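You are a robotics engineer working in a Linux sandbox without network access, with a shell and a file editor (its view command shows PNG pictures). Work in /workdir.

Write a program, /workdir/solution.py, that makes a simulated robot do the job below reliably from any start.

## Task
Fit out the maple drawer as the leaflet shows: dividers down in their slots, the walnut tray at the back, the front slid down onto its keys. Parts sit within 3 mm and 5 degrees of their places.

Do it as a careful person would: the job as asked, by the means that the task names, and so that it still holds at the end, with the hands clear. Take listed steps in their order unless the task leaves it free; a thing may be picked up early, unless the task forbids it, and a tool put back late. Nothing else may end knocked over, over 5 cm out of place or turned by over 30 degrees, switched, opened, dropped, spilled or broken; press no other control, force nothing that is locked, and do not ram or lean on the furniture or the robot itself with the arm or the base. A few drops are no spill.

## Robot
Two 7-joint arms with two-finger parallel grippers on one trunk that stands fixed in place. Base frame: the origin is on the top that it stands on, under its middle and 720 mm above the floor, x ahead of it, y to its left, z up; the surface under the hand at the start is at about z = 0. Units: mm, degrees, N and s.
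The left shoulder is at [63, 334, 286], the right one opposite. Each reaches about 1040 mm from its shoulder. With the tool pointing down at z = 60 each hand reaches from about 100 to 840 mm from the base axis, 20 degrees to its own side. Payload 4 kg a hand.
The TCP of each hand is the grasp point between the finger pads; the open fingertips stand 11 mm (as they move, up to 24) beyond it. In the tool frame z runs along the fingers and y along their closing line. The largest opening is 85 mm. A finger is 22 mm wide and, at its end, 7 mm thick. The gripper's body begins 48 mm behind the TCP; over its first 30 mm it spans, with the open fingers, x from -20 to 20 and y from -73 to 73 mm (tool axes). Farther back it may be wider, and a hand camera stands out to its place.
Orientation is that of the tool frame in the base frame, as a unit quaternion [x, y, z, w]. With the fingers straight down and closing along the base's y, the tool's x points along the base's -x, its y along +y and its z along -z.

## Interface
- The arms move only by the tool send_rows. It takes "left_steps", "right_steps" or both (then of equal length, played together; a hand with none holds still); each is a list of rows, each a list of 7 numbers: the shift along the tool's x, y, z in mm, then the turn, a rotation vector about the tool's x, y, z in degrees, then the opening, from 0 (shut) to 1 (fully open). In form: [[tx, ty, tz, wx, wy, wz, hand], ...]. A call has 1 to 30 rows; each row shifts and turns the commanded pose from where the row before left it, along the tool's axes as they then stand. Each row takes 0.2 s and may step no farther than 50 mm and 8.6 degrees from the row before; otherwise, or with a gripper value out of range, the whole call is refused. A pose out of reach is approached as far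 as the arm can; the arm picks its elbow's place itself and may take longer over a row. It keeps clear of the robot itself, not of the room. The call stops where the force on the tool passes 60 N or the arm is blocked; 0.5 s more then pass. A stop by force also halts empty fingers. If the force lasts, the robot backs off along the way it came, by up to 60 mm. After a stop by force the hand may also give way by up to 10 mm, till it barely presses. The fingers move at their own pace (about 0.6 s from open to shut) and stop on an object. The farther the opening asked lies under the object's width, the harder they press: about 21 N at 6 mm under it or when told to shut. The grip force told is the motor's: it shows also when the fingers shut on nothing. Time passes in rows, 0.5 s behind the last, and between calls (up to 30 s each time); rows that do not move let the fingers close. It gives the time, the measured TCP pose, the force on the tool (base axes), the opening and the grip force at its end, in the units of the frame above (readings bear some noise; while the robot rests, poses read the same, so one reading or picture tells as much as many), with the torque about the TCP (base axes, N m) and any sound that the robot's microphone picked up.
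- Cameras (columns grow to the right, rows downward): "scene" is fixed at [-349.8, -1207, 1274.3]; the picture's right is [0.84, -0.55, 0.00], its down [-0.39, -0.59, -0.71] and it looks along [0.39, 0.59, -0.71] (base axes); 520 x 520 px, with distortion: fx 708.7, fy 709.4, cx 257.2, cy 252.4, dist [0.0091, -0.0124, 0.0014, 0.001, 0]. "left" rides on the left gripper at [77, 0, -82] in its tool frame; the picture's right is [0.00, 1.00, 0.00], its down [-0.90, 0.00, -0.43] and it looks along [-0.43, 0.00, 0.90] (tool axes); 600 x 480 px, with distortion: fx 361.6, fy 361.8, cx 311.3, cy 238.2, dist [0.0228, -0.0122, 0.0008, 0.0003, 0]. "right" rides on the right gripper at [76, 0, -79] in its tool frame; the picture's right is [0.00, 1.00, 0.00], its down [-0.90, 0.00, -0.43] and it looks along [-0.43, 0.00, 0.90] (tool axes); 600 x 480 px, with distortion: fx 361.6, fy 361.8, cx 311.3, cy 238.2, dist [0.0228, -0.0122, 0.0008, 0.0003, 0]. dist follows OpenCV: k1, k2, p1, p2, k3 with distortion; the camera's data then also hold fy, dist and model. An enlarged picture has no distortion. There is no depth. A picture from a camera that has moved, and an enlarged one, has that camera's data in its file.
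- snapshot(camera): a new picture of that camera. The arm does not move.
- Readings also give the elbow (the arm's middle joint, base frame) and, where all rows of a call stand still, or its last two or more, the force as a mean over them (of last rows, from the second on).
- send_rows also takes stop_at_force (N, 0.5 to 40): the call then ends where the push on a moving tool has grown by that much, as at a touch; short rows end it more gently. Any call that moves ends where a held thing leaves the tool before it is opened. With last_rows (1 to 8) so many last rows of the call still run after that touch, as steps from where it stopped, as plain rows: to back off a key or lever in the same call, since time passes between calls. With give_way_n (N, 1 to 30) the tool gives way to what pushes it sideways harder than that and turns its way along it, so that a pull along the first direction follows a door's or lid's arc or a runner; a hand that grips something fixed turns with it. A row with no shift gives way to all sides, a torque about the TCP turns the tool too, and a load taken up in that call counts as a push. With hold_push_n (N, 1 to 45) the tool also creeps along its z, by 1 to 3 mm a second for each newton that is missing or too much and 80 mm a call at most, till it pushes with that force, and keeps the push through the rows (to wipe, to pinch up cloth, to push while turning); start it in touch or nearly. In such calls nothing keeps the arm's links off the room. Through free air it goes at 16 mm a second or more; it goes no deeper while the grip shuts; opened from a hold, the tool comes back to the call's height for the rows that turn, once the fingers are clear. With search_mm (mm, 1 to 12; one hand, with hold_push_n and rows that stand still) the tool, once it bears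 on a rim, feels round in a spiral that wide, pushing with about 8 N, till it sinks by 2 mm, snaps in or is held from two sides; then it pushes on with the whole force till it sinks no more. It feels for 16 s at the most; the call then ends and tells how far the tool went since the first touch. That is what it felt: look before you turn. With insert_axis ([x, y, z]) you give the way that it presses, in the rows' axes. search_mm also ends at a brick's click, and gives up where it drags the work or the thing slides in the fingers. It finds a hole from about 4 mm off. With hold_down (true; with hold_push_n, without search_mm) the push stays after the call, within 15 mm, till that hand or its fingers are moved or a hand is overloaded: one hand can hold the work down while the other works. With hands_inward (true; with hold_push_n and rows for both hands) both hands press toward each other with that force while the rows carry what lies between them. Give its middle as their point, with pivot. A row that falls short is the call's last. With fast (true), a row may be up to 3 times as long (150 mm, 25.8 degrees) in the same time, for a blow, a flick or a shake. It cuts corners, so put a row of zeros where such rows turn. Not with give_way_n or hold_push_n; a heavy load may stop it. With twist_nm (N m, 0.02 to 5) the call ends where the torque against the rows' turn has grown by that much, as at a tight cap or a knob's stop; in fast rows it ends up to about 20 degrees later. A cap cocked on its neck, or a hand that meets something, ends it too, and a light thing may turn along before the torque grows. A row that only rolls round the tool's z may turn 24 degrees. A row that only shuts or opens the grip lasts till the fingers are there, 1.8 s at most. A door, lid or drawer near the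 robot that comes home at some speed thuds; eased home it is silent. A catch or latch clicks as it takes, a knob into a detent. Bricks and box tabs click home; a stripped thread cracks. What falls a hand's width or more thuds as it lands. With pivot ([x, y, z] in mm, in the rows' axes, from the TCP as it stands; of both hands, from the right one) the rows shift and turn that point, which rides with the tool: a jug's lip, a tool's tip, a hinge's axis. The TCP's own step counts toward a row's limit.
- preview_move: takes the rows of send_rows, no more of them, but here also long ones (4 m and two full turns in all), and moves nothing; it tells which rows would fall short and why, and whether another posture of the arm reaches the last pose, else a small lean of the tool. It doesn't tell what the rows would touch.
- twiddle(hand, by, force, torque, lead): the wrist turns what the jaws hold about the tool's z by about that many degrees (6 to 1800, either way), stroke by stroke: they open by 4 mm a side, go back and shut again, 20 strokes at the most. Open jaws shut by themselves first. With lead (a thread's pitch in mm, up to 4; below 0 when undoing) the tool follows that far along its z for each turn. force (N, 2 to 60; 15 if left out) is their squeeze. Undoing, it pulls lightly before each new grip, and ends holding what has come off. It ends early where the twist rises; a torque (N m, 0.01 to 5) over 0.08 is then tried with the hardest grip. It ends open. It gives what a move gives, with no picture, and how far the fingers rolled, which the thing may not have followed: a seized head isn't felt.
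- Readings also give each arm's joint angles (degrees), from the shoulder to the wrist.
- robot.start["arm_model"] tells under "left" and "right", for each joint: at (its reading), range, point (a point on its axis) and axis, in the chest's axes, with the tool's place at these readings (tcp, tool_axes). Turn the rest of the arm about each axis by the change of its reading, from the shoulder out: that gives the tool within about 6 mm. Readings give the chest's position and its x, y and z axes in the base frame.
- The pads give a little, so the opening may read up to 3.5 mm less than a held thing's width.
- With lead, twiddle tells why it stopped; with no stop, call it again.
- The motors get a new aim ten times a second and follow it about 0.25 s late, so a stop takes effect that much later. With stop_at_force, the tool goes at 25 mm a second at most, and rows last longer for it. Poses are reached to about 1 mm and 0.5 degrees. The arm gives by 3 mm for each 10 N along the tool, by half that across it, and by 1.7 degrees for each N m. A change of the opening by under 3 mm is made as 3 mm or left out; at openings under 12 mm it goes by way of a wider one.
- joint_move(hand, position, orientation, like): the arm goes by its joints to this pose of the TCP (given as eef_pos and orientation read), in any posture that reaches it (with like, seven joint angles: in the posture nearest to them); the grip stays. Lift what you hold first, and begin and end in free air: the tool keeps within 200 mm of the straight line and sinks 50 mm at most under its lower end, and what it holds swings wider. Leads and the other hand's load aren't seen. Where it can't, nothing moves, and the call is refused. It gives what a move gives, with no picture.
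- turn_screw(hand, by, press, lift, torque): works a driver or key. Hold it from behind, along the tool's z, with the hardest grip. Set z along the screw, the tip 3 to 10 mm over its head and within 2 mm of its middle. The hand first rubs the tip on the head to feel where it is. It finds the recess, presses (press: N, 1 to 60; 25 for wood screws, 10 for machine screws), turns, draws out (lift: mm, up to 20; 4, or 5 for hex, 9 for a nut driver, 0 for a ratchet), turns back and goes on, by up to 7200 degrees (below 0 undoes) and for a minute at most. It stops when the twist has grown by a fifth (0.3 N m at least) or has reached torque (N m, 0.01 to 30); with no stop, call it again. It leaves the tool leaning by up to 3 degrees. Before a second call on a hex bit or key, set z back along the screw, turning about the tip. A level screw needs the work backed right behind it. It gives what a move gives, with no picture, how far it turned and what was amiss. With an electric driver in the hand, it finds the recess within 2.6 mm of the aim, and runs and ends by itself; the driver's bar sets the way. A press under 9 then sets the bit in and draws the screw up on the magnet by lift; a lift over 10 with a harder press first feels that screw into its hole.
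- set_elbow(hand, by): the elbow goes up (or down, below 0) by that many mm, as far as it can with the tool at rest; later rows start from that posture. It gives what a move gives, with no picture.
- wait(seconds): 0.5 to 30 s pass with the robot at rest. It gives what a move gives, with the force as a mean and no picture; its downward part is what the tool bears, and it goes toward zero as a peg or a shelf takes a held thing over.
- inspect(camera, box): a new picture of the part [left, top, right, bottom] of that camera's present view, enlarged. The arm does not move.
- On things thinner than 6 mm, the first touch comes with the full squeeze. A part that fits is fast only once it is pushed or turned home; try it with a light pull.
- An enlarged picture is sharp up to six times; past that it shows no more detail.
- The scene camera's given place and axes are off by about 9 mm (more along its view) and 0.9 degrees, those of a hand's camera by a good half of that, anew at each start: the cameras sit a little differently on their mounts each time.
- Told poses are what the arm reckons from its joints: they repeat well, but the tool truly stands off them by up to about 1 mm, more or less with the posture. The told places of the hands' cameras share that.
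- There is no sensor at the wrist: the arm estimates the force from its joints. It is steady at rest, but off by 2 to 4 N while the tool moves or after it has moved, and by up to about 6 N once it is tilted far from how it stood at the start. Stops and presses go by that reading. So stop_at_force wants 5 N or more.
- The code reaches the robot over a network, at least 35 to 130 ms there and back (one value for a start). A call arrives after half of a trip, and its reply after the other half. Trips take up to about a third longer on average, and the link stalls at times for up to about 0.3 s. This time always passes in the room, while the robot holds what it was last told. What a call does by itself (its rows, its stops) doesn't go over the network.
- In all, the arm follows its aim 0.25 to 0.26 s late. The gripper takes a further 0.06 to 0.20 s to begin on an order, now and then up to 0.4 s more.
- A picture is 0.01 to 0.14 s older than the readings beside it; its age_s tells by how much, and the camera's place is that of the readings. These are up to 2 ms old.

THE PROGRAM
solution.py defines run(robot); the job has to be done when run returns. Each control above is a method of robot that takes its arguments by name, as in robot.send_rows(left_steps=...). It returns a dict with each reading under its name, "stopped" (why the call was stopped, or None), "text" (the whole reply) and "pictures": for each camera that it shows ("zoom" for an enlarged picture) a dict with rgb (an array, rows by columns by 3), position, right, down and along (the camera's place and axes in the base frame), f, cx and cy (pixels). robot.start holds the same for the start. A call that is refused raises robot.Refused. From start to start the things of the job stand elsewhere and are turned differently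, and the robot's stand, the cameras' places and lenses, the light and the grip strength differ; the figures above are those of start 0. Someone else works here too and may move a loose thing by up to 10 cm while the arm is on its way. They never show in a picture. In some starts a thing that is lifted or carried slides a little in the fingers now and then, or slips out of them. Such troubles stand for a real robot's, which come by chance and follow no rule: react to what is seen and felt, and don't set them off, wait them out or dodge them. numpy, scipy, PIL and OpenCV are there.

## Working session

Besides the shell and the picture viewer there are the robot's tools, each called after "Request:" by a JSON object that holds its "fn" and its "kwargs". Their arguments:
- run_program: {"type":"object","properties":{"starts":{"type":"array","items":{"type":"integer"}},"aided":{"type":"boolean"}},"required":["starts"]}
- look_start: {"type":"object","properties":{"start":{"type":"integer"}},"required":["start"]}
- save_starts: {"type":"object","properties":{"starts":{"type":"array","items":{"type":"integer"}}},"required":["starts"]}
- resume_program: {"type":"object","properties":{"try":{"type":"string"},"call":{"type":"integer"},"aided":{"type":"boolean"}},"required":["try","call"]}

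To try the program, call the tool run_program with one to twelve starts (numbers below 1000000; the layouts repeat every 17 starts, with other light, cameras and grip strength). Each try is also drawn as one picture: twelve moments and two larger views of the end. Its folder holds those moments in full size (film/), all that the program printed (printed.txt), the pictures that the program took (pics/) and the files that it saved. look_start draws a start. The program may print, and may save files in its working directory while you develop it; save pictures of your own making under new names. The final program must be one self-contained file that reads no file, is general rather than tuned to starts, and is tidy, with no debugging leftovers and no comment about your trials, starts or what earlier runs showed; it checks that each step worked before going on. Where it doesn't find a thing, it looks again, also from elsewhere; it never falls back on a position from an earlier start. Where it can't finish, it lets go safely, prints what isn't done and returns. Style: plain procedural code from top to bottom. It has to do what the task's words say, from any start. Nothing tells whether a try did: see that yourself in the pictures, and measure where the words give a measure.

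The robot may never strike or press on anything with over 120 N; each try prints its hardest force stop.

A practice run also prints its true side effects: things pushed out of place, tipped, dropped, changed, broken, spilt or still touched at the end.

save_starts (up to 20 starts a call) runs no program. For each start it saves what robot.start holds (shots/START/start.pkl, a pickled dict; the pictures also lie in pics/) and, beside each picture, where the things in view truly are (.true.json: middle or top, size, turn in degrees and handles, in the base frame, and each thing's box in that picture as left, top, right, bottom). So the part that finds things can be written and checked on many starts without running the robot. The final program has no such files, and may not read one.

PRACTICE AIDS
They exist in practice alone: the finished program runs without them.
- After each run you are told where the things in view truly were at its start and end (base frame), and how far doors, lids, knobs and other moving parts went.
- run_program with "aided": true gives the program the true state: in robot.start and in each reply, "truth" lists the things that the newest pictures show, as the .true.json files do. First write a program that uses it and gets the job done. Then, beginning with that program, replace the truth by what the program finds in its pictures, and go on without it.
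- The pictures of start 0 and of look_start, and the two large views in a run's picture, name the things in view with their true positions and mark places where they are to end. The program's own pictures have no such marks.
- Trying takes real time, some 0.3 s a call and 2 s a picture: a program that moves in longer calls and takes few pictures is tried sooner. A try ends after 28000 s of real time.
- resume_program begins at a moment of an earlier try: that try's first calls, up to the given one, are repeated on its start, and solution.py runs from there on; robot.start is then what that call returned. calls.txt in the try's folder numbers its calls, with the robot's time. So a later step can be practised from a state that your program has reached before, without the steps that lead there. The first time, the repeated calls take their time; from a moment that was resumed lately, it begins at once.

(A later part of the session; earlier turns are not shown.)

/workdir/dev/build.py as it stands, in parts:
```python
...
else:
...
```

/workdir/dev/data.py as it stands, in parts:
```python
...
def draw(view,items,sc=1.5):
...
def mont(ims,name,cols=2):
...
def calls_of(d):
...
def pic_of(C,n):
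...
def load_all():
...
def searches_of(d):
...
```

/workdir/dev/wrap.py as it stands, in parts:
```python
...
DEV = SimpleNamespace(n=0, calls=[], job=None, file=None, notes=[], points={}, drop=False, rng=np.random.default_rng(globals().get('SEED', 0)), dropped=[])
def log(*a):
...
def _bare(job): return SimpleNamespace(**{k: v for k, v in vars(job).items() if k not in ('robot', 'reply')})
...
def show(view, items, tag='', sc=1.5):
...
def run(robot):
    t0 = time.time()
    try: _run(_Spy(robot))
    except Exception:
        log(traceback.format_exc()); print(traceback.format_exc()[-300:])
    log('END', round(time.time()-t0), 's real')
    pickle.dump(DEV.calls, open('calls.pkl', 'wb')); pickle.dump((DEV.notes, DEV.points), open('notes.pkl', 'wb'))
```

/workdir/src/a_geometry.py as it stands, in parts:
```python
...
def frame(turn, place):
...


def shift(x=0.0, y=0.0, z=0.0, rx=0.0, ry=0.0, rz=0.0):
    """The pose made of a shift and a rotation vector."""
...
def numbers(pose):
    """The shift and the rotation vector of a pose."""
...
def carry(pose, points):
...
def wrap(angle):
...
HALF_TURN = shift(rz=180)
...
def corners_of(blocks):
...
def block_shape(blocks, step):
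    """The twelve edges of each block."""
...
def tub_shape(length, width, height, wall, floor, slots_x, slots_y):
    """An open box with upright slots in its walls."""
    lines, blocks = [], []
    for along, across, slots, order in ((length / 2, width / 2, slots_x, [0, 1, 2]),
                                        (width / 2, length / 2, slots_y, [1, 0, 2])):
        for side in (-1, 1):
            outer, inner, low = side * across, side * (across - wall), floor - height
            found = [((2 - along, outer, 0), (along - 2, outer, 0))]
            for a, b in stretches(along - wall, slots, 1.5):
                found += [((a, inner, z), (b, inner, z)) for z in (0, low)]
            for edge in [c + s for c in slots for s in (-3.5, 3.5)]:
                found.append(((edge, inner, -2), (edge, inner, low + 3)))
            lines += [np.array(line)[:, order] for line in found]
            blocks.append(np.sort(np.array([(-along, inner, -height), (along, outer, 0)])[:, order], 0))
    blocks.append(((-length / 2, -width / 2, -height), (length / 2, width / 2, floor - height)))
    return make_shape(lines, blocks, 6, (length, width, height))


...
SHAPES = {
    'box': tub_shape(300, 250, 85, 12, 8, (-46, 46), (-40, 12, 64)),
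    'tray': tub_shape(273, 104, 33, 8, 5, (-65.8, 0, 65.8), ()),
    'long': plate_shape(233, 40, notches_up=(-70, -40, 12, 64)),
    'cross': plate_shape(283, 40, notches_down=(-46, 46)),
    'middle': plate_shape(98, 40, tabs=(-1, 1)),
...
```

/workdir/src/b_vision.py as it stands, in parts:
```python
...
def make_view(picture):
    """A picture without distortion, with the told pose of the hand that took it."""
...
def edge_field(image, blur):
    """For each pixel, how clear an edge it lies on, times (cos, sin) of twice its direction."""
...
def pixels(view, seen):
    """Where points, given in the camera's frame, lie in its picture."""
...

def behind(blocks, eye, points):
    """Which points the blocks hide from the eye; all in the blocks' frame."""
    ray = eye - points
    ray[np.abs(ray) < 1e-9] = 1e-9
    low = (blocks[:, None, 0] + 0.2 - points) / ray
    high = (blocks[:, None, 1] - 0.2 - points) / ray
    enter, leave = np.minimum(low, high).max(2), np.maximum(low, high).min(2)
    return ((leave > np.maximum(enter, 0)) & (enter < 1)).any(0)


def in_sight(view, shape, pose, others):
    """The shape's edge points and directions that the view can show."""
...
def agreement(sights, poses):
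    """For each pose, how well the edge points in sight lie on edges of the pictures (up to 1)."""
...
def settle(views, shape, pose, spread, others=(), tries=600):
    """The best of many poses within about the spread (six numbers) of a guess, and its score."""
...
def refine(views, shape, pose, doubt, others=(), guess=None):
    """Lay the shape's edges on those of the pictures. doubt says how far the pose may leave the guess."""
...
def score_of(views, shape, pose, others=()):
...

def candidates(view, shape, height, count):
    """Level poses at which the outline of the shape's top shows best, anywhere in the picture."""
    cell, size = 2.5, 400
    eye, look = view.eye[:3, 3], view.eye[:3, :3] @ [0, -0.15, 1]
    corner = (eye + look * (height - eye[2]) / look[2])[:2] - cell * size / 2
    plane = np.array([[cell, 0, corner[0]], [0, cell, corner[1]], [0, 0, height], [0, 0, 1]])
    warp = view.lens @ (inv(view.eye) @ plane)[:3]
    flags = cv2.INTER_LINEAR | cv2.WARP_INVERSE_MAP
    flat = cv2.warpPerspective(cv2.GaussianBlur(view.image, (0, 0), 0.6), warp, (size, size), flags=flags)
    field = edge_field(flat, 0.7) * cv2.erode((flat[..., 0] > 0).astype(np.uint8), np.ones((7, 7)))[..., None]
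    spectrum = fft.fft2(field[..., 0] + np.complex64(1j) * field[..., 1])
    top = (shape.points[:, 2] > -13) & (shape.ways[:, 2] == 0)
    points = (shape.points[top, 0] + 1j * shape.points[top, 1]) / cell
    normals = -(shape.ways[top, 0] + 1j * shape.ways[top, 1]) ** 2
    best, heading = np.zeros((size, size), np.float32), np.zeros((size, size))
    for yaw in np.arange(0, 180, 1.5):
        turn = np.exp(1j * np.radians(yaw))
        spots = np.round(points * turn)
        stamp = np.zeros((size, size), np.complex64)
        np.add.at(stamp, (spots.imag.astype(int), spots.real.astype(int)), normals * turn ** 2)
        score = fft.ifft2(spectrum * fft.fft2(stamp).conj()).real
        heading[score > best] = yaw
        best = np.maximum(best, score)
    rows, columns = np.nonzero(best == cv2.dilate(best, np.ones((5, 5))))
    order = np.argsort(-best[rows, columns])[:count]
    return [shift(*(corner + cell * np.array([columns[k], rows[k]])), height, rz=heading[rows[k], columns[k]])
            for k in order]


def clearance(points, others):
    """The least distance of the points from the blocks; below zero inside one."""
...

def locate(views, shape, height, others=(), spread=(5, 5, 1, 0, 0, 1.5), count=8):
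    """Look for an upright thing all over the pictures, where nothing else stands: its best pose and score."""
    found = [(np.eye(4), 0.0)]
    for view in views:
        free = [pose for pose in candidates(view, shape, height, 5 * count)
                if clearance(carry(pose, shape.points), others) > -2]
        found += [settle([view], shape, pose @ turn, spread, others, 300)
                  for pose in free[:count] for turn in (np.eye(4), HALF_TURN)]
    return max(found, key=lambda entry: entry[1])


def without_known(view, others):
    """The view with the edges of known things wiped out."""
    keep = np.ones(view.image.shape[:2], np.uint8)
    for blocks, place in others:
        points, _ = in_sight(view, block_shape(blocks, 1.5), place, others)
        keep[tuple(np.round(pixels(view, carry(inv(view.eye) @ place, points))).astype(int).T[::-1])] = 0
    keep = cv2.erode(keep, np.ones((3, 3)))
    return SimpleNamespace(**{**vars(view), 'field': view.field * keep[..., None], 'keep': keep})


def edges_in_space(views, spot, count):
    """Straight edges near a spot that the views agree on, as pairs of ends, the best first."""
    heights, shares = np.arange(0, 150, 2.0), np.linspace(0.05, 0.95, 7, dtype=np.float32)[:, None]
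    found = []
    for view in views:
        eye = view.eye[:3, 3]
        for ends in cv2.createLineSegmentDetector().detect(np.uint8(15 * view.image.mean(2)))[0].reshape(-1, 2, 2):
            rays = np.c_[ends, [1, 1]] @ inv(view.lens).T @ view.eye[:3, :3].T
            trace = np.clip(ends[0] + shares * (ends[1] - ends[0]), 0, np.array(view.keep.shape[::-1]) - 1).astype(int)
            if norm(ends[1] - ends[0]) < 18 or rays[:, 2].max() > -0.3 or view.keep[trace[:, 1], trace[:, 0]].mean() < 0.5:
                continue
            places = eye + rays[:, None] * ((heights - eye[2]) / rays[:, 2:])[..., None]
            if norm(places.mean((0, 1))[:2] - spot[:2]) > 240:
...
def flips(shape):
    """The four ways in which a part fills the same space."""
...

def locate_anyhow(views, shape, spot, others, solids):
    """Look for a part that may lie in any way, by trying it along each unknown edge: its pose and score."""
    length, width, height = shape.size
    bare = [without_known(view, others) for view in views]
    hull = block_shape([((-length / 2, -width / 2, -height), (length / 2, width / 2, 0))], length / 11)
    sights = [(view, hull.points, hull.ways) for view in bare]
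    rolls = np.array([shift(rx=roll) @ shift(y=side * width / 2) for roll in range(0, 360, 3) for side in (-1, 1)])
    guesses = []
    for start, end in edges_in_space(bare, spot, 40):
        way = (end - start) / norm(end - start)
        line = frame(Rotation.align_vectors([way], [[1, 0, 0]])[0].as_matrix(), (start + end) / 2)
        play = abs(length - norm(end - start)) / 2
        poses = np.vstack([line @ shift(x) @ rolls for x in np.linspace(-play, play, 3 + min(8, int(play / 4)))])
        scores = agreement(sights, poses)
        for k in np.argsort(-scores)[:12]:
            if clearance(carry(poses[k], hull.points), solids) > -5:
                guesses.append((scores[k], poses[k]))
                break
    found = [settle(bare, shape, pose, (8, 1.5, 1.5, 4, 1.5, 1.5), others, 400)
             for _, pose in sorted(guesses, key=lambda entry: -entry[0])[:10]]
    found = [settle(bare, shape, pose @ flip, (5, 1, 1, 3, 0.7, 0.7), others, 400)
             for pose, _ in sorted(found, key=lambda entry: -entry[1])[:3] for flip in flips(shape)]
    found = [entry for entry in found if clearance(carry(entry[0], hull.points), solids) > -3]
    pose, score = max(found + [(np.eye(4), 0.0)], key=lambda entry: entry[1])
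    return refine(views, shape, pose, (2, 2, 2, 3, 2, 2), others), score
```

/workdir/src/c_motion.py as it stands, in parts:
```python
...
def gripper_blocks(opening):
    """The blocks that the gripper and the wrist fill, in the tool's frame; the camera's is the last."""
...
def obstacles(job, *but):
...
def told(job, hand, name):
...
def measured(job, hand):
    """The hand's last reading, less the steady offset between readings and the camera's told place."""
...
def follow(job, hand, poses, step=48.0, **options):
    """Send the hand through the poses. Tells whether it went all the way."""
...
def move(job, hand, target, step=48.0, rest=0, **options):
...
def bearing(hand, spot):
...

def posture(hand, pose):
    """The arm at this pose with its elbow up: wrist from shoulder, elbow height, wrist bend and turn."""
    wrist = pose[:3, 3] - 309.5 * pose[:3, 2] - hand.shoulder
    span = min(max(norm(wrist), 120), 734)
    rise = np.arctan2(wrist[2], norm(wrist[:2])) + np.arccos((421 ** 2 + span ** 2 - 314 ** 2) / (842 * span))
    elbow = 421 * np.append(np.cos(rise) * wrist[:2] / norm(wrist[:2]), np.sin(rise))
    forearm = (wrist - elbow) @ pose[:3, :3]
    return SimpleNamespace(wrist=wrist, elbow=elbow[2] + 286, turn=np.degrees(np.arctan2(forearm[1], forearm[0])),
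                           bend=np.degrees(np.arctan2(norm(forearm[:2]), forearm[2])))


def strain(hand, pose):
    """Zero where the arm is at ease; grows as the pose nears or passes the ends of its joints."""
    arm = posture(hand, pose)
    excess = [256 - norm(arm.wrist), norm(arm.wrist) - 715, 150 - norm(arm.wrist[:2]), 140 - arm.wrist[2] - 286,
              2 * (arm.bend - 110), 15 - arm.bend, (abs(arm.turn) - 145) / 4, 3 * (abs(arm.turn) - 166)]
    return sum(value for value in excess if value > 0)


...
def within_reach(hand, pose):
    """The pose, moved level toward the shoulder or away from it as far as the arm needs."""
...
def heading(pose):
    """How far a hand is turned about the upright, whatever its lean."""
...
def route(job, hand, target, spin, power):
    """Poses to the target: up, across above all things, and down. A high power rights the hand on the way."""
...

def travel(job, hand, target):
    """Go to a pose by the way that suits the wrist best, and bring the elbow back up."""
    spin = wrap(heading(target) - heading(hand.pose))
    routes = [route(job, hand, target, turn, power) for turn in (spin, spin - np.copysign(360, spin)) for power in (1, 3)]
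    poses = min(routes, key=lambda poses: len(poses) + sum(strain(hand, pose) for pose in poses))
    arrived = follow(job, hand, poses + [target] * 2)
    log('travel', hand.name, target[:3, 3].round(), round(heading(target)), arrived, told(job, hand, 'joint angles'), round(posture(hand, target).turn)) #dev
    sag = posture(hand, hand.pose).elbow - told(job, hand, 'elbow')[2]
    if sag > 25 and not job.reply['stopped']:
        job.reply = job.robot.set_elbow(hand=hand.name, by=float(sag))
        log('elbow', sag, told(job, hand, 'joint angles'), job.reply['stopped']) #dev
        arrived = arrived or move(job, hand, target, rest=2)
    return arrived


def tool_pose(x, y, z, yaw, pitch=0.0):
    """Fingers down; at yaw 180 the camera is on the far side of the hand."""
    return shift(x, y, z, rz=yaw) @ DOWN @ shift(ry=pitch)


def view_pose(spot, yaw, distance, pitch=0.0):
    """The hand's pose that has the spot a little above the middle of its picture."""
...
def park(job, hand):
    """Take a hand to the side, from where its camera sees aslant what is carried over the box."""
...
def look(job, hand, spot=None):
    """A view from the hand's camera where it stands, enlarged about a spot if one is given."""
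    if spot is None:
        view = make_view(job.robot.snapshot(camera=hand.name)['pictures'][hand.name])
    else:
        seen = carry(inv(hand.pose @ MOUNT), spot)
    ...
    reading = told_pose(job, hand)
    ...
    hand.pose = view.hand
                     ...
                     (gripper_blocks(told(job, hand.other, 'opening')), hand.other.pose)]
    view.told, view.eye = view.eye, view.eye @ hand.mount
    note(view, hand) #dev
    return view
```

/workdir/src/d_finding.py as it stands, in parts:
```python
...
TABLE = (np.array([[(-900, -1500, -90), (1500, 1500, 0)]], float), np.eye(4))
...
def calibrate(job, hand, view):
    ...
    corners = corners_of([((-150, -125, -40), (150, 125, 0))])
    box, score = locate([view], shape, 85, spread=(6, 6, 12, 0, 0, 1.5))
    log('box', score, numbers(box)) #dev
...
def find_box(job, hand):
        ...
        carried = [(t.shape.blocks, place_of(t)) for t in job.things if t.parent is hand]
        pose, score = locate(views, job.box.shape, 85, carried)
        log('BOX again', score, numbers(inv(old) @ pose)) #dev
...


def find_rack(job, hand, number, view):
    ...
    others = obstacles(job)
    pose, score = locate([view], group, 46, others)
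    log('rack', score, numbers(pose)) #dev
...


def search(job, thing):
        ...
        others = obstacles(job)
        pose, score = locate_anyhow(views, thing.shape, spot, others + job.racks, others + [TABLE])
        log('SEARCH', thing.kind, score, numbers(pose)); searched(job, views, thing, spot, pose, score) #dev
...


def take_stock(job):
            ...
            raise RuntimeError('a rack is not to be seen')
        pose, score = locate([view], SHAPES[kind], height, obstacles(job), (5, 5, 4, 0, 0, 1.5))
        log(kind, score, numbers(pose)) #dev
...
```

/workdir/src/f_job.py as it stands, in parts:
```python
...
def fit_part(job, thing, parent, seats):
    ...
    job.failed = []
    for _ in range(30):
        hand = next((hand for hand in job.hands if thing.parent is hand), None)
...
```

```bash
cd /workdir; python3 - <<'E'
import re
def sub(f,a,b):
    s=open(f).read(); assert s.count(a)==1,(f,a,s.count(a)); open(f,'w').write(s.replace(a,b))
f='src/c_motion.py'
s=open(f).read()
i=s.index('def posture('); j=s.index('def strain(')
s=s[:i]+'''def posture(hand, pose):
    """The arm at this pose with its elbow up: wrist from shoulder, joint angles, wrist bend and turn."""
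    wrist = pose[:3, 3] - 309.5 * pose[:3, 2] - hand.shoulder
    span = min(max(norm(wrist), 120), 734)
    swing = np.arctan2(wrist[1], wrist[0])
    upper = np.arctan2(norm(wrist[:2]), wrist[2]) - np.arccos((421 ** 2 + span ** 2 - 314 ** 2) / (842 * span))
    elbow = np.arccos((span ** 2 - 421 ** 2 - 314 ** 2) / (842 * 314))
    tool = Rotation.from_euler('ZY', [swing, upper + elbow]).as_matrix().T @ pose[:3, :3]
    roll, turn = np.arctan2(tool[1, 2], tool[0, 2]), np.arctan2(-tool[2, 1], tool[2, 0])
    bend = np.arctan2(norm(tool[:2, 2]), tool[2, 2])
    joints = np.degrees([-hand.side * swing, upper, 0, elbow, hand.side * roll, bend, hand.side * turn])
    return SimpleNamespace(wrist=wrist, joints=joints, bend=joints[5], turn=abs(joints[6]))


'''+s[j:]
i=s.index('def travel('); j=s.index('def tool_pose(')
s=s[:i]+'''def unwind(job, hand):
    """Bring the elbow back up and the shoulder back round if they have drifted. Tells whether it did."""
    joints = posture(hand, hand.pose).joints
    if np.abs(told(job, hand, 'joint angles') - joints)[[0, 2]].max() < 45 or job.reply['stopped']:
        return False
    try:
        job.reply = job.robot.joint_move(hand=hand.name, position=told(job, hand, 'eef_pos'),
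                                         orientation=told(job, hand, 'orientation'), like=joints.tolist())
    except job.robot.Refused:
        return False
    log('unwind', told(job, hand, 'joint angles'), joints.round(), numbers(inv(hand.pose) @ measured(job, hand)), job.reply['stopped']) #dev
    hand.pose = measured(job, hand)
    return not job.reply['stopped']


def travel(job, hand, target):
    """Go to a pose by the way that suits the wrist best. Tells whether the hand got there."""
    for _ in range(2):
        spin = wrap(heading(target) - heading(hand.pose))
        routes = [route(job, hand, target, turn, power)
                  for turn in (spin, spin - np.copysign(360, spin)) for power in (1, 3)]
        poses = min(routes, key=lambda poses: len(poses) + sum(strain(hand, pose) for pose in poses))
        arrived = follow(job, hand, poses + [target] * 2)
        log('travel', hand.name, target[:3, 3].round(), round(heading(target)), arrived, told(job, hand, 'joint angles')) #dev
        if not unwind(job, hand):
            return arrived
        if arrived:
            return move(job, hand, target, rest=2)
    return False


'''+s[j:]
s=s.replace('(abs(arm.turn) - 145) / 4, 3 * (abs(arm.turn) - 166)]','(arm.turn - 145) / 4, 3 * (arm.turn - 166)]')
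s=s.replace('''    view.told, view.eye = view.eye, view.eye @ hand.mount
''','''    view.told, view.eye = view.eye, view.eye @ hand.mount
    wipe_out(view, view.blockers[0][0][2:], hand.pose)
''')
open(f,'w').write(s)
for f in ('src/c_motion.py','src/e_taking.py','src/f_job.py'):
    s=open(f).read(); s=re.sub(r'abs\((posture\(hand, \w+\)\.turn)\)',r'\1',s); open(f,'w').write(s)
sub('src/a_geometry.py','''            found = [((2 - along, outer, 0), (along - 2, outer, 0))]
''','''            found = [((2 - along, outer, z), (along - 2, outer, z)) for z in (0, -height)]
''')
sub('src/b_vision.py','''def behind(blocks''','''def wipe_out(view, blocks, place):
    """Take no notice of edges where the blocks show."""
    for corners in carry(inv(view.eye) @ place, corners_of(blocks)).reshape(-1, 8, 3):
        cv2.fillConvexPoly(view.field, cv2.convexHull(pixels(view, corners).astype(np.int32)), (0, 0))


def behind(blocks''')
E
cat > /tmp/t12.py <<'E'
exec(open('dev/data.py').read()); load_all()
C=calls_of('runs/013_start4')
S=searches_of('runs/013_start4')
job=S[1].job
ims=[]
for v in (S[0].views[0],S[-1].views[0]):
    wipe_out(v,v.blockers[0][0][2:],v.hand)
    ims+=[draw(v,[],1),cv2.cvtColor(np.uint8(255*norm(v.field,axis=2)),cv2.COLOR_GRAY2BGR)]
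mont(ims,'/tmp/m.jpg')
E
python3 /tmp/t12.py
```

```text
(no output)
```

View /tmp/m.jpg

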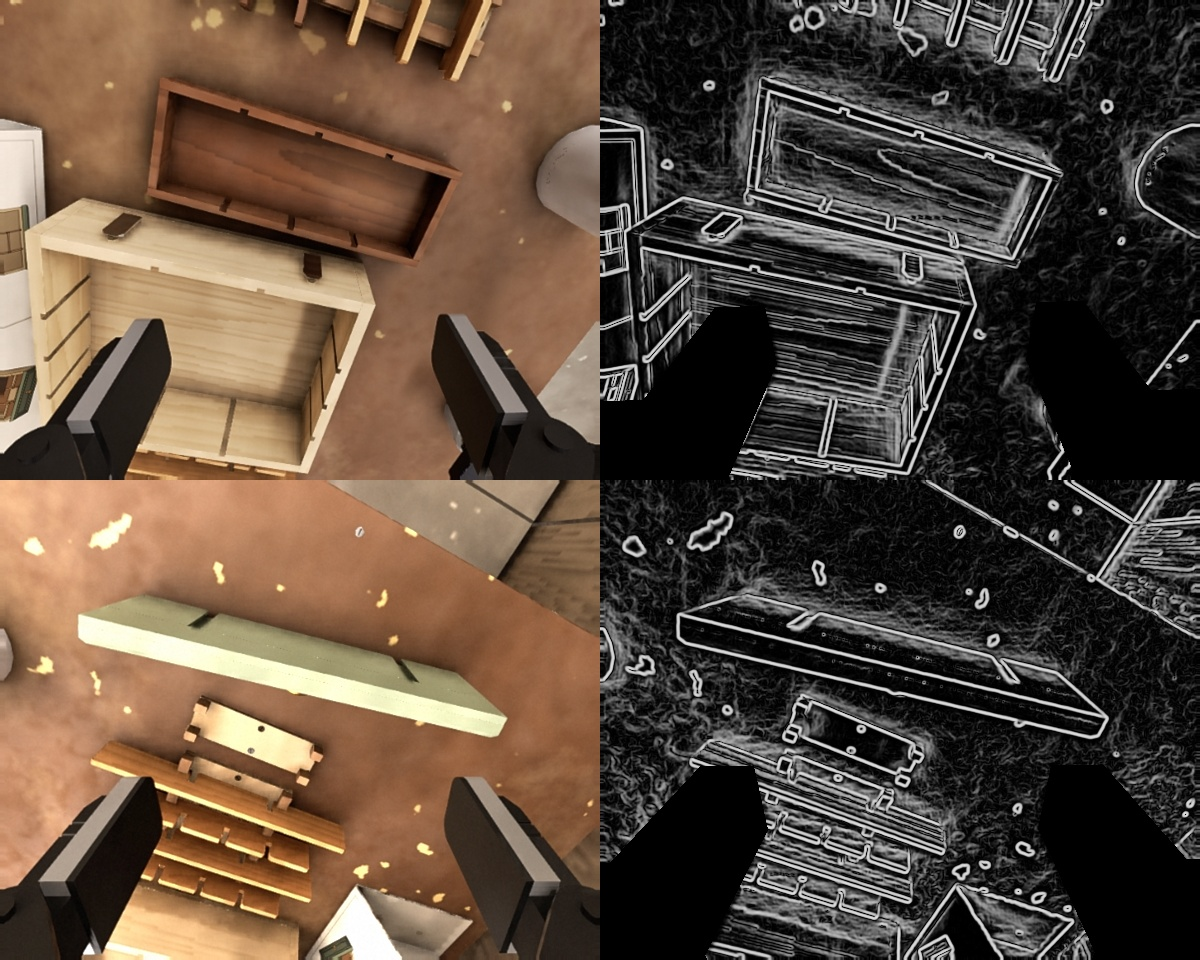

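```bash
cd /workdir; cat > dev/ed.py <<'E'
def sub(f,a,b):
    f='/workdir/src/'+f; s=open(f).read(); assert s.count(a)==1,(f,a,s.count(a)); open(f,'w').write(s.replace(a,b))
def cut(f,a,b,new):
    """replace from marker a up to (not including) marker b; b=None: to the end"""
    f='/workdir/src/'+f; s=open(f).read(); i=s.index(a); j=len(s) if b is None else s.index(b,i+1); open(f,'w').write(s[:i]+new+s[j:])
E
python3 - <<'E'
exec(open('dev/ed.py').read())
sub('c_motion.py','''    wipe_out(view, view.blockers[0][0][2:], hand.pose)
''','')
cut('b_vision.py','def wipe_out','def behind(','')
cut('b_vision.py','def locate(','def edges_in_space','''def without_known(view, others):
    """The view with the fingers and the edges of known things wiped out."""
    keep = np.ones(view.image.shape[:2], np.uint8)
    for blocks, place in others:
        points, _ = in_sight(view, block_shape(blocks, 1.5), place, others)
        keep[tuple(np.round(pixels(view, carry(inv(view.eye) @ place, points))).astype(int).T[::-1])] = 0
    for corners in carry(inv(view.eye) @ view.hand, corners_of(view.blockers[0][0][2:])).reshape(-1, 8, 3):
        cv2.fillConvexPoly(keep, cv2.convexHull(pixels(view, corners).astype(np.int32)), 0)
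    keep = cv2.erode(keep, np.ones((3, 3)))
    return SimpleNamespace(**{**vars(view), 'field': view.field * keep[..., None], 'keep': keep})


def locate(view, shape, height, others=(), spread=(5, 5, 1, 0, 0, 1.5), count=10):
    """Look for an upright thing all over a picture, where nothing else stands: its best pose and score."""
    free = [pose for pose in candidates(without_known(view, others), shape, height, 5 * count)
            if clearance(carry(pose, shape.points), others) > -2 and abs(pose[1, 3]) < 700]
    found = [settle([view], shape, pose @ turn, spread, others, 300)
             for pose in free[:count] for turn in (np.eye(4), HALF_TURN)]
    return max(found + [(np.eye(4), 0.0)], key=lambda entry: entry[1])


''')
sub('b_vision.py','''    field = edge_field(flat, 0.7) * cv2.erode((flat[..., 0] > 0).astype(np.uint8), np.ones((7, 7)))[..., None]
''','''    keep = cv2.erode(cv2.warpPerspective(view.keep, warp, (size, size), flags=flags), np.ones((3, 3)))
    field = edge_field(flat, 0.7) * (keep & cv2.erode(np.uint8(flat[..., 0] > 0), np.ones((7, 7))))[..., None]
''')
sub('b_vision.py','''def candidates(''','''def evidence(views, shape, pose, others):
    """How many edge points speak for a pose, less those that speak against it."""
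    sights = [(view, *in_sight(view, shape, pose, others)) for view in views]
    return (agreement(sights, pose[None])[0] - 0.2) * sum(len(sight[1]) for sight in sights)


def candidates(''')
cut('b_vision.py','def locate_anyhow',None,'''def locate_anyhow(views, shape, spot, likely, others, solids):
    """Look for a part that may lie in any way, in likely poses and along each unknown edge: its pose and score."""
    length, width, height = shape.size
    bare = [without_known(view, others) for view in views]
    hull = block_shape([((-length / 2, -width / 2, -height), (length / 2, width / 2, 0))], length / 11)
    sights = [(view, hull.points, hull.ways) for view in bare]
    rolls = np.array([shift(rx=roll) @ shift(y=side * width / 2) for roll in range(0, 360, 3) for side in (-1, 1)])
    guesses = []
    for start, end in edges_in_space(bare, spot, 40):
        way = (end - start) / norm(end - start)
        line = frame(Rotation.align_vectors([way], [[1, 0, 0]])[0].as_matrix(), (start + end) / 2)
        play = abs(length - norm(end - start)) / 2
        poses = np.vstack([line @ shift(x) @ rolls for x in np.linspace(-play, play, 3 + min(8, int(play / 4)))])
        scores = agreement(sights, poses)
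        for k in np.argsort(-scores)[:12]:
            if clearance(carry(poses[k], hull.points), solids) > -5:
                guesses.append((scores[k], poses[k]))
                break

    def best_of(poses, spread, count):
        poses = [settle(bare, shape, pose, spread, others, 400)[0] for pose in poses]
        poses = [pose for pose in poses if -3.5 < clearance(carry(pose, shape.points), solids) < 6]
        return sorted(poses, key=lambda pose: -evidence(bare, shape, pose, others))[:count]

    poses = likely + [pose for _, pose in sorted(guesses, key=lambda entry: -entry[0])[:10]]
    poses = best_of(poses, (8, 2, 2, 4, 1.5, 1.5), 3)
    poses = best_of([pose @ flip for pose in poses for flip in flips(shape)], (5, 1, 1, 3, 0.7, 0.7), 1)
    if not poses:
        return np.eye(4), 0.0
    pose = refine(views, shape, poses[0], (2, 2, 2, 3, 2, 2), others)
    return pose, score_of(bare, shape, pose, others)
''')
sub('d_finding.py','locate([view], shape, 85,','locate(view, shape, 85,')
sub('d_finding.py','locate(views, job.box.shape','locate(views[0], job.box.shape')
sub('d_finding.py','locate([view], group','locate(view, group')
sub('d_finding.py','locate([view], SHAPES[kind]','locate(view, SHAPES[kind]')
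sub('d_finding.py','locate_anyhow(views, thing.shape, spot, others + job.racks, others + [TABLE])','locate_anyhow(views, thing.shape, spot, [thing.pose], others + job.racks, others + job.racks + [TABLE])')
E
cat > /tmp/t12.py <<'E'
exec(open('dev/data.py').read()); load_all()
C=calls_of('runs/013_start4')
S=searches_of('runs/013_start4')
job=S[1].job
v=make_view(pic_of(C,42)); v.eye=v.eye@job.hands[0].mount; v.blockers=[(gripper_blocks(85)[:-1],v.hand)]
P,s=locate(v,SHAPES['front'],107,obstacles(job),(5,5,4,0,0,1.5)); print(numbers(P),s)
for s in S:
    t=time.time(); o=obstacles(s.job)
    P,sc=locate_anyhow(s.views,SHAPES[s.kind],s.spot,[],o+s.job.racks,o+s.job.racks+[TABLE])
    print(s.kind,numbers(P),sc,evidence(s.views,SHAPES[s.kind],P,o),time.time()-t)
E
python3 /tmp/t12.py
```

```text
[360.3  472.28 106.64   0.     0.    10.89] 0.5263767320923354
tray [ 327.82 -248.25   32.27   -0.02    0.08   -0.26] 0.6236998797183311 558.8601413484787 5.783923387527466
front [0. 0. 0. 0. 0. 0.] 0.0 -61.513828823406236 5.097888231277466
front [ 575.43   25.4     5.23  120.15 -117.58  -16.04] 0.3149418683015099 118.04529874565064 9.418473720550537
front [362.26 473.71 105.03  -0.68   0.19  11.11] 0.5377684576321492 191.2600926086966 7.788304567337036
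front [358.43 472.56 108.37 -17.63  -1.69  10.91] 0.38470133339486473 180.82260539357256 6.280024766921997
```

```bash
cd /workdir; sed -i 's/for _ in range(30):/for _ in range(16):/' src/f_job.py; python3 dev/build.py
```

```text
1388 lines
```

Request:
{"fn": "run_program", "kwargs": {"starts": [4,22], "aided": true}}

```text
start 4: the program ran to its end; ended at 751 s after 338 calls; force stops 0; side effects: none; picture: runs/014_start4/film.png
truly, at the start (base frame, mm): maple drawer box middle [384.0, -44.0, 43.0], turned 2.0 degrees; long divider middle [355.0, 150.0, 26.0], turned 0.0 degrees; long divider middle [355.0, 240.0, 26.0], turned 0.0 degrees; cross divider middle [355.0, 195.0, 26.0], turned 0.0 degrees; cross divider middle [355.0, 285.0, 26.0], turned 0.0 degrees; side divider middle [240.0, -415.0, 26.0], turned -90.0 degrees; side divider middle [326.0, -415.0, 26.0], turned -90.0 degrees; middle divider middle [283.0, -415.0, 26.0], turned -90.0 degrees; walnut top tray middle [329.0, -248.0, 17.0], turned 0.0 degrees; walnut slat middle [369.0, -415.0, 20.0], turned -90.0 degrees; walnut slat middle [412.0, -415.0, 20.0], turned -90.0 degrees; walnut slat middle [455.0, -415.0, 20.0], turned -90.0 degrees; sage drawer front middle [362.0, 460.0, 53.0], turned 11.0 degrees; drawer leaflet middle [665.0, -7.0, 133.0], turned -88.0 degrees
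truly, at the end (base frame, mm): maple drawer box middle [383.0, -45.0, 43.0], turned 2.0 degrees; long divider middle [337.0, -44.0, 28.0], turned 92.0 degrees; long divider middle [429.0, -40.0, 28.0], turned 92.0 degrees; cross divider middle [383.0, -30.0, 28.0], turned 2.0 degrees; side divider middle [478.0, -78.0, 28.0], turned 2.0 degrees; side divider middle [293.0, -86.0, 28.0], turned -178.0 degrees; middle divider middle [386.0, -112.0, 28.0], turned 2.0 degrees; walnut top tray middle [380.0, 18.0, 65.0], turned 2.0 degrees; walnut slat middle [314.0, 15.0, 67.0], turned -88.0 degrees; walnut slat middle [380.0, 18.0, 67.0], turned -88.0 degrees; walnut slat middle [446.0, 21.0, 67.0], turned -88.0 degrees; sage drawer front middle [388.0, -187.0, 53.0], turned 2.0 degrees

start 22: the program ran to its end; ended at 1011 s after 436 calls; force stops 0; side effects: none; picture: runs/014_start22/film.png
truly, at the start (base frame, mm): maple drawer box middle [270.0, -52.0, 43.0], turned 180.0 degrees; long divider middle [355.0, 150.0, 26.0], turned 0.0 degrees; long divider middle [355.0, 240.0, 26.0], turned 0.0 degrees; cross divider middle [355.0, 195.0, 26.0], turned 0.0 degrees; cross divider middle [355.0, 285.0, 26.0], turned 0.0 degrees; side divider middle [240.0, -415.0, 26.0], turned -90.0 degrees; side divider middle [326.0, -415.0, 26.0], turned -90.0 degrees; middle divider middle [283.0, -415.0, 26.0], turned -90.0 degrees; walnut top tray middle [353.0, -285.0, 17.0], turned -2.0 degrees; walnut slat middle [369.0, -415.0, 20.0], turned -90.0 degrees; walnut slat middle [412.0, -415.0, 20.0], turned -90.0 degrees; walnut slat middle [455.0, -415.0, 20.0], turned -90.0 degrees; sage drawer front middle [355.0, 363.0, 59.0],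 turned 180.0 degrees; drawer leaflet middle [636.0, -103.0, 133.0], turned -94.0 degrees
truly, at the end (base frame, mm): maple drawer box middle [270.0, -53.0, 43.0], turned 180.0 degrees; long divider middle [316.0, -56.0, 28.0], turned -90.0 degrees; long divider middle [224.0, -56.0, 28.0], turned -90.0 degrees; cross divider middle [270.0, -68.0, 28.0], turned 0.0 degrees; side divider middle [363.0, -17.0, 28.0], turned 0.0 degrees; side divider middle [178.0, -15.0, 28.0], turned 180.0 degrees; middle divider middle [270.0, 14.0, 28.0], turned -1.0 degrees; walnut top tray middle [270.0, -116.0, 65.0], turned 180.0 degrees; walnut slat middle [204.0, -116.0, 67.0], turned -90.0 degrees; walnut slat middle [270.0, -116.0, 67.0], turned -90.0 degrees; walnut slat middle [336.0, -117.0, 67.0], turned -90.0 degrees; sage drawer front middle [357.0, 364.0, 59.0], turned 180.0 degrees
Not done: a front part does not go into its place
```

```bash
cd /workdir; grep -E "=====|grip |LOWERED|DROPPED|SEARCH|LIES|BOX|room|hold out|pushed|STOP|unwind|SOUND|SLIDE|calib|END|closed" runs/014_start4/log.txt | cut -c1-170 | tail -75; echo; sed -n '/===== front/,$p' runs/014_start22/log.txt | cut -c1-190 | head -40
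```

```text
[59] SEARCH front 0.55 [360.31 472.5  104.9   -0.05  -0.06  11.02]
[59] LIES [362.0, 460.0, 53.0] 11.0 tilt 0 found [363. 461.  52.] tilt 0 OK
[59] ===== long
[59] grip long left fit -20/-19 w 6.0 [ -0.   0.  20.  -0.  -0. 180.] room 4.5 turn 31
[64] closed 6.0 29.4 [-0.31 -0.35 -0.67 -0.05  0.37 -0.07] [0.7, 1.6, 0.1]
[67] unwind [54.6, 30.2, 1.6, 95.7, -0.4, 54.2, -145.3] [  53.   30.    0.   96.    0.   54. -145.] [-0.2   0.36 -0.22 -0.28  0.04 -0.21] None
[70] SLIDE 0.5 [ 0.52  0.02 -0.5  -0.38 -0.13  0.22]
[76] LOWERED 1.2 [-1.1   0.76  0.35 -0.06  0.01 -0.03] [3.1, 1.3, 2.5]
[82] ===== long
[82] grip long left fit -20/-19 w 6.0 [ -0.   0.  20.  -0.  -0. 180.] room 4.5 turn 16
[87] closed 6.0 29.5 [-0.5  -0.12 -0.81  0.23 -0.09  0.15] [1.2, 1.1, 0.4]
[91] SLIDE 0.47 [ 1.19 -0.13  0.15 -0.58 -0.06  0.2 ]
[97] LOWERED 1.2 [ 0.07  0.14  0.32 -0.2   0.15 -0.19] [1.5, 1.8, 0.6]
[103] ===== cross
[103] grip cross left fit -20/-20 w 6.0 [ -0.   0.  20.  -0.  -0. 180.] room 4.5 turn 24
[108] closed 6.0 29.4 [-0.04 -0.42  0.26  0.15 -0.01 -0.17] [0.5, 1.6, 0.3]
[112] SLIDE 0.63 [ 0.83  1.06 -0.27  0.37  0.1   0.17]
[117] STOP stopped in row 8 (left hand): the force on the tool changed by as much as w []
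[117] LOWERED 1.2 [-1.22  0.39 57.67 -0.19 -0.57  0.19] [-0.4, 0.6, 0.4]
[118] STOP stopped in row 22 (left hand): the force on the tool changed by as much as  []
[118] LOWERED 1.7 [-0.59 -0.62 57.27 -0.07 -0.12  0.19] [0.3, 1.6, -0.6]
[120] STOP stopped in row 8 (left hand): the force on the tool changed by as much as w []
[120] LOWERED 2.2 [-0.72 -0.76 32.77 -0.18  0.34 -0.15] [1.4, 1.2, -0.9]
[124] SLIDE 0.58 [ -3.51   1.14  -1.93   0.52 -12.95   0.33]
[131] LOWERED 1.2 [-0.08 -0.3   0.35  0.06  0.25  0.17] [-0.7, 1.2, 6.3]
[137] ===== cross
[137] grip cross left fit -20/-19 w 6.0 [ -0.   0.  20.  -0.  -0. 180.] room 4.5 turn 8
[142] closed 6.0 29.4 [ 0.21 -0.12  0.25 -0.18  0.16 -0.04] [1.4, 0.4, -0.8]
[146] SLIDE 0.58 [ 0.15  1.07  0.18  0.59 -0.09 -0.05]
[153] LOWERED 1.2 [ 0.67 -0.23 -0.01 -0.01  0.07 -0.12] [0.9, 0.5, -1.5]
[159] ===== middle
[159] grip middle right fit -11/-5 w 6.0 [ -0.   0.  14.   8.  -0. 180.] room 4.5 turn 48
[165] closed 6.0 29.5 [ 0.29 -0.33  0.83 -0.12  0.18  0.12] [-1.3, 0.6, 2.3]
[169] SLIDE 0.51 [-0.28 -0.17 -0.37 -0.05 -0.15 -0.02]
[175] LOWERED 1.2 [ 0.08  0.11  0.08 -0.29 -0.06 -0.41] [0.5, 0.4, 4.7]
[181] ===== side
[181] grip side right fit -12/-12 w 6.0 [ -0.   0.  20.  23.  -0. 178.] room 3.9 turn 19
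[186] closed 6.0 29.7 [-0.22  0.18 -0.45  0.07 -0.04 -0.23] [-0.9, 0.3, 2.2]
[190] SLIDE 0.49 [-1.08 -0.1   0.19 -0.03 -0.58 -0.04]
[197] LOWERED 1.2 [ 1.2  -0.45  0.17  0.08 -0.46  0.14] [-0.4, 1.0, 1.7]
[203] ===== side
[203] grip side right fit -20/-20 w 6.0 [-0.  0. 20.  0. -0.  0.] room 4.5 turn 108
[205] unwind [-18.8, 9.1, -1.0, 128.4, 0.4, 42.4, 107.5] [-18.   9.   0. 128.   0.  43. 108.] [ 0.19  0.31  0.46 -0.27 -0.14 -0.08] None
[210] closed 6.0 29.5 [ 0.16 -0.12 -0.96  0.33  0.19  0.26] [0.1, -0.3, 1.8]
[214] SLIDE 0.48 [ 0.55  0.01 -0.37  0.06  0.2   0.02]
[221] LOWERED 1.2 [ 0.17  0.7   0.63  0.07 -0.02  0.11] [-1.9, -0.1, -0.1]
[227] ===== tray
[227] grip tray right fit -17/-17 w 8 [-0. 48. 20.  0. -5.  0.] room 4.5 turn 5
[229] unwind [6.5, 13.4, 0.1, 126.2, -0.6, 45.9, -6.5] [  7.  13.   0. 127.  -1.  45.  -6.] [-0.05  0.64 -0.26 -0.22 -0.39  0.25] None
[234] closed 8.0 30.6 [-0.12 -0.03  0.4   0.02  0.06 -0.02] [-1.4, -1.2, 0.7]
[238] SLIDE 0.62 [ 0.42  0.79 -0.18  0.01  0.22 -0.23]
[243] LOWERED 1.2 [-0.19  0.05  0.02 -0.15  0.08 -0.31] [-0.8, 0.1, 4.1]
[249] ===== slat
[249] grip slat right fit -20/-15 w 6.0 [-0.  0. 20.  0. -0.  0.] room 2.0 turn 105
[254] closed 6.0 29.9 [ 0.12  0.42 -0.08  0.14 -0.05 -0.36] [0.2, 1.3, 1.5]
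[258] SLIDE 0.37 [ 0.05  0.24  0.86  0.31 -0.61  0.01]
[263] LOWERED 1.2 [-0.53 -0.02 -0.29 -0.06 -0.17 -0.16] [0.5, -0.1, 2.3]
[269] ===== slat
[269] grip slat right fit -20/-15 w 6.0 [-0.  0. 20.  0. -0.  0.] room 2.0 turn 103
[274] closed 6.0 29.6 [ 0.13  0.96 -0.16 -0.02  0.15  0.02] [-1.6, 0.6, -0.2]
[278] SLIDE 0.29 [-0.13  0.11  0.25  0.09  0.22 -0.01]
[283] LOWERED 1.2 [-0.36  0.22 -0.4   0.12  0.08  0.16] [0.2, -0.3, 1.4]
[289] ===== slat
[289] grip slat right fit -20/-14 w 6.0 [-0.  0. 20.  0. -0.  0.] room 2.0 turn 102
[294] closed 6.0 29.8 [ 0.15  0.59 -0.47 -0.02 -0.04 -0.15] [0.2, -0.2, 1.0]
[298] SLIDE 0.35 [ 0.36  0.12  1.14  0.38 -0.42  0.01]
[303] LOWERED 1.2 [ 0.09 -0.59 -0.63 -0.23 -0.2   0.01] [-0.9, 0.8, 2.3]
[309] ===== front
[309] grip front left fit -30/-23 w 22 [ -0.  -3.  30.  -0.  -0. 180.] room 4.5 turn 14
[316] closed 22.4 30.4 [-0.19 -1.02  0.49  0.27 -0.01 -0.01] [1.1, 1.0, -0.2]
[320] SLIDE 0.36 [-1.86  1.56 -4.74 -0.1   0.18  0.11]
[325] LOWERED 1.2 [-0.48  0.51 14.79  0.31  0.08 -0.02] [0.5, 2.3, -6.7]
[330] pushed [-0.61 -0.15 -1.58  0.2   0.03 -0.01] [-2.3, 5.0, 8.5]
[337] unwind [-75.8, 16.7, 2.4, 98.0, -15.5, 94.2, -25.6] [-77.  17.   0.  97. -15.  94. -27.] [ 2.64 -2.62  2.48  0.01 -0.34  0.17] None
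[338] END 980 s real

[303] ===== front
[303] grip front right fit -25/-25 w 22 [-0. -3. 30.  0. -0.  0.] room 4.5 turn 59
[304] travel right [352. 320. 214.] 180 True [68.4, 48.2, 15.7, 53.3, -23.5, 64.6, -52.2]
[305] refit front 0.36 [ 0.26 -0.8   0.14  0.   -0.01  0.08]
[308] closed 29.5 28.8 [ 0.17  2.29 -1.27 -0.83  0.01  0.26] [-0.8, -5.0, 2.7]
[311] STOP  ['right hand out of reach, approached as far as the arm can: row 23 (row 23: joint 6 at its end (1 is at the shoulder); short by 7.0 mm and 1.0 degrees)']
[311] travel right [ 500. -570.  300.] 114 False [-39.1, 50.2, -7.6, 39.1, -11.5, 117.7, -35.3]
[312] travel left [349. 387. 275.] -83 True [-10.1, 0.6, 1.6, 112.5, -0.3, 66.8, -85.5]
[314] travel left [371. 370. 275.] -173 True [-9.4, 3.5, -2.3, 109.3, 0.7, 67.3, -0.5]
[316] travel left [372. 370. 253.] -173 True [-9.5, -14.0, -0.8, 137.3, -2.5, 26.7, 3.2]
[318] travel left [354. 349. 275.] 97 True [19.4, 0.2, 23.4, 112.7, 0.2, 67.1, 86.4]
[319] SEARCH front 0.37 [354.67 350.53 110.44   0.07 -23.84 178.26]
[319] LIES [356.0, 364.0, 59.0] 180.0 tilt 0 found [355. 376.  63.] tilt 15 WRONG
[319] grip front left fit -24/-23 w 22 [ 8. -3. 30.  0. -0.  0.] room 4.5 turn 33
[320] travel left [363. 326. 212.] 180 True [28.4, 9.0, 15.0, 118.8, 15.0, 57.3, -22.0]
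[321] refit front 0.42 [-0.   -0.32 -0.1   0.01  0.    0.04]
[324] closed 28.8 35.3 [ 0.29  2.6  -2.24 -1.18  0.07  0.1 ] [-1.7, -6.2, 1.6]
[327] travel left [352. 384. 275.] -83 True [20.2, 0.3, 31.2, 112.6, 0.1, 67.1, -85.3]
[329] travel left [374. 367. 275.] -173 True [17.9, 3.2, 26.4, 110.0, -1.5, 66.9, 2.2]
[331] travel left [373. 367. 253.] -173 True [18.7, -15.5, 19.7, 137.8, 16.3, 28.0, -17.4]
[333] travel left [357. 346. 275.] 97 True [91.9, -13.6, 83.2, 113.4, 14.7, 68.9, 69.0]
[334] unwind [18.6, 0.5, 21.8, 112.4, 0.2, 67.1, 86.3] [ -3.   1.   0. 112.   0.  67.  86.] [ 0.84  0.05 -0.47  0.1  -0.13 -0.06] None
[336] SEARCH front 0.38 [ 355.38  379.57   10.83 -164.24    0.23    0.17]
[336] LIES [356.0, 364.0, 59.0] 180.0 tilt 0 found [356. 377.  65.] tilt 164 WRONG
[336] grip front left UNFIT 21/21 w 22 [-40.  -3.  75.   0. 180.   0.] room 4.5 turn 31
[337] travel left [395. 325. 213.] 180 True [29.7, 13.0, 18.4, 113.9, 13.5, 57.8, -18.9]
[338] refit front 0.39 [ 0.    0.55  0.1  -0.   -0.   -0.02]
[341] closed 28.3 35.6 [-0.12  2.98 -1.5  -1.24 -0.12 -0.09] [-0.4, -4.7, -1.0]
[344] travel left [353. 384. 275.] -83 True [22.5, 0.5, 34.0, 112.4, -0.5, 67.3, -85.0]
[346] travel left [375. 367. 275.] -173 True [19.8, 3.7, 28.4, 109.5, -1.6, 67.6, 2.2]
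[348] travel left [373. 367. 253.] -173 True [20.3, -15.8, 20.7, 138.1, 17.9, 27.6, -19.1]
[350] travel left [358. 346. 275.] 97 True [95.0, -17.6, 82.6, 113.2, 18.6, 70.3, 64.0]
[351] unwind [10.9, 1.0, 14.7, 112.0, -0.3, 67.3, 87.0] [ -3.   1.   0. 112.   0.  67.  86.] [-0.2   0.54  0.29 -0.14  0.05 -0.16] None
[353] SEARCH front 0.36 [ 355.49  379.55    9.2  -164.07    0.23   -0.05]
[353] LIES [356.0, 364.0, 59.0] 180.0 tilt 0 found [355. 377.  63.] tilt 164 WRONG
[353] grip front left UNFIT 21/21 w 22 [ 40.  -3.  75.   0. 180.   0.] room 4.5 turn 39
[354] travel left [315. 325. 211.] 180 True [18.2, 3.5, -1.0, 125.4, 18.3, 57.6, -29.5]
[355] refit front 0.43 [-0.   -0.16  0.11 -0.01  0.    0.11]
[358] closed 29.2 36.0 [-0.01  3.13 -2.25 -0.93  0.24 -0.19] [-1.2, -7.0, 1.8]
[361] travel left [353. 384. 275.] -83 True [3.9, 0.9, 15.2, 111.9, -0.3, 67.3, -85.5]
```

View /workdir/runs/014_start4/film.png

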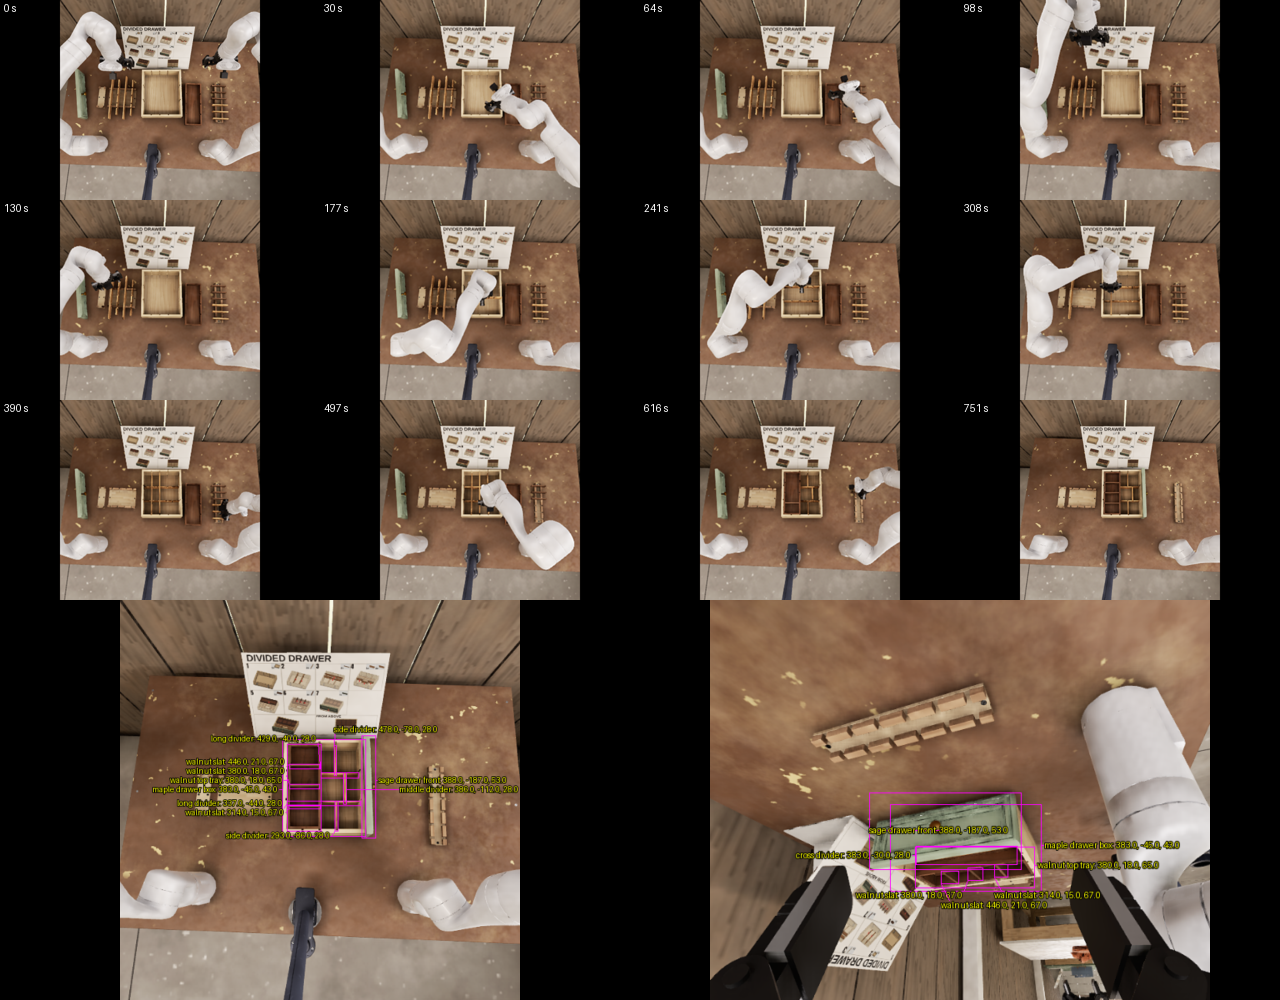

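```bash
cd /workdir; cat > /tmp/look_racks.py <<'E'
def prepare(job):
    out=[]
    for hand,(blocks,pose) in zip(job.hands[::-1],job.racks):
        park(job,hand.other)
        for spot in ([pose[:3,3]*[1,1,0]] if hand.side<0 else [carry(pose,[0,0,-46]),carry(pose,[0,130,-46])]):
            for turn,pitch in ((90,-25),(0,-25),(0,25)):
                travel(job,hand,within_reach(hand,view_pose(spot,bearing(hand,spot)+180+hand.side*turn,300,pitch)))
                v=look(job,hand); out.append((DEV.n,v.eye,v.blockers))
    DEV.notes.append(('search',out,'long',spot,pose,0,[],pickle.dumps(_bare(job))))
    raise SystemExit
E
sed -i 's/    except Exception:/    except SystemExit: pass\n    except Exception:/' dev/wrap.py
python3 dev/build.py /tmp/look_racks.py resume=runs/014_start4:309
```

```text
1403 lines
```

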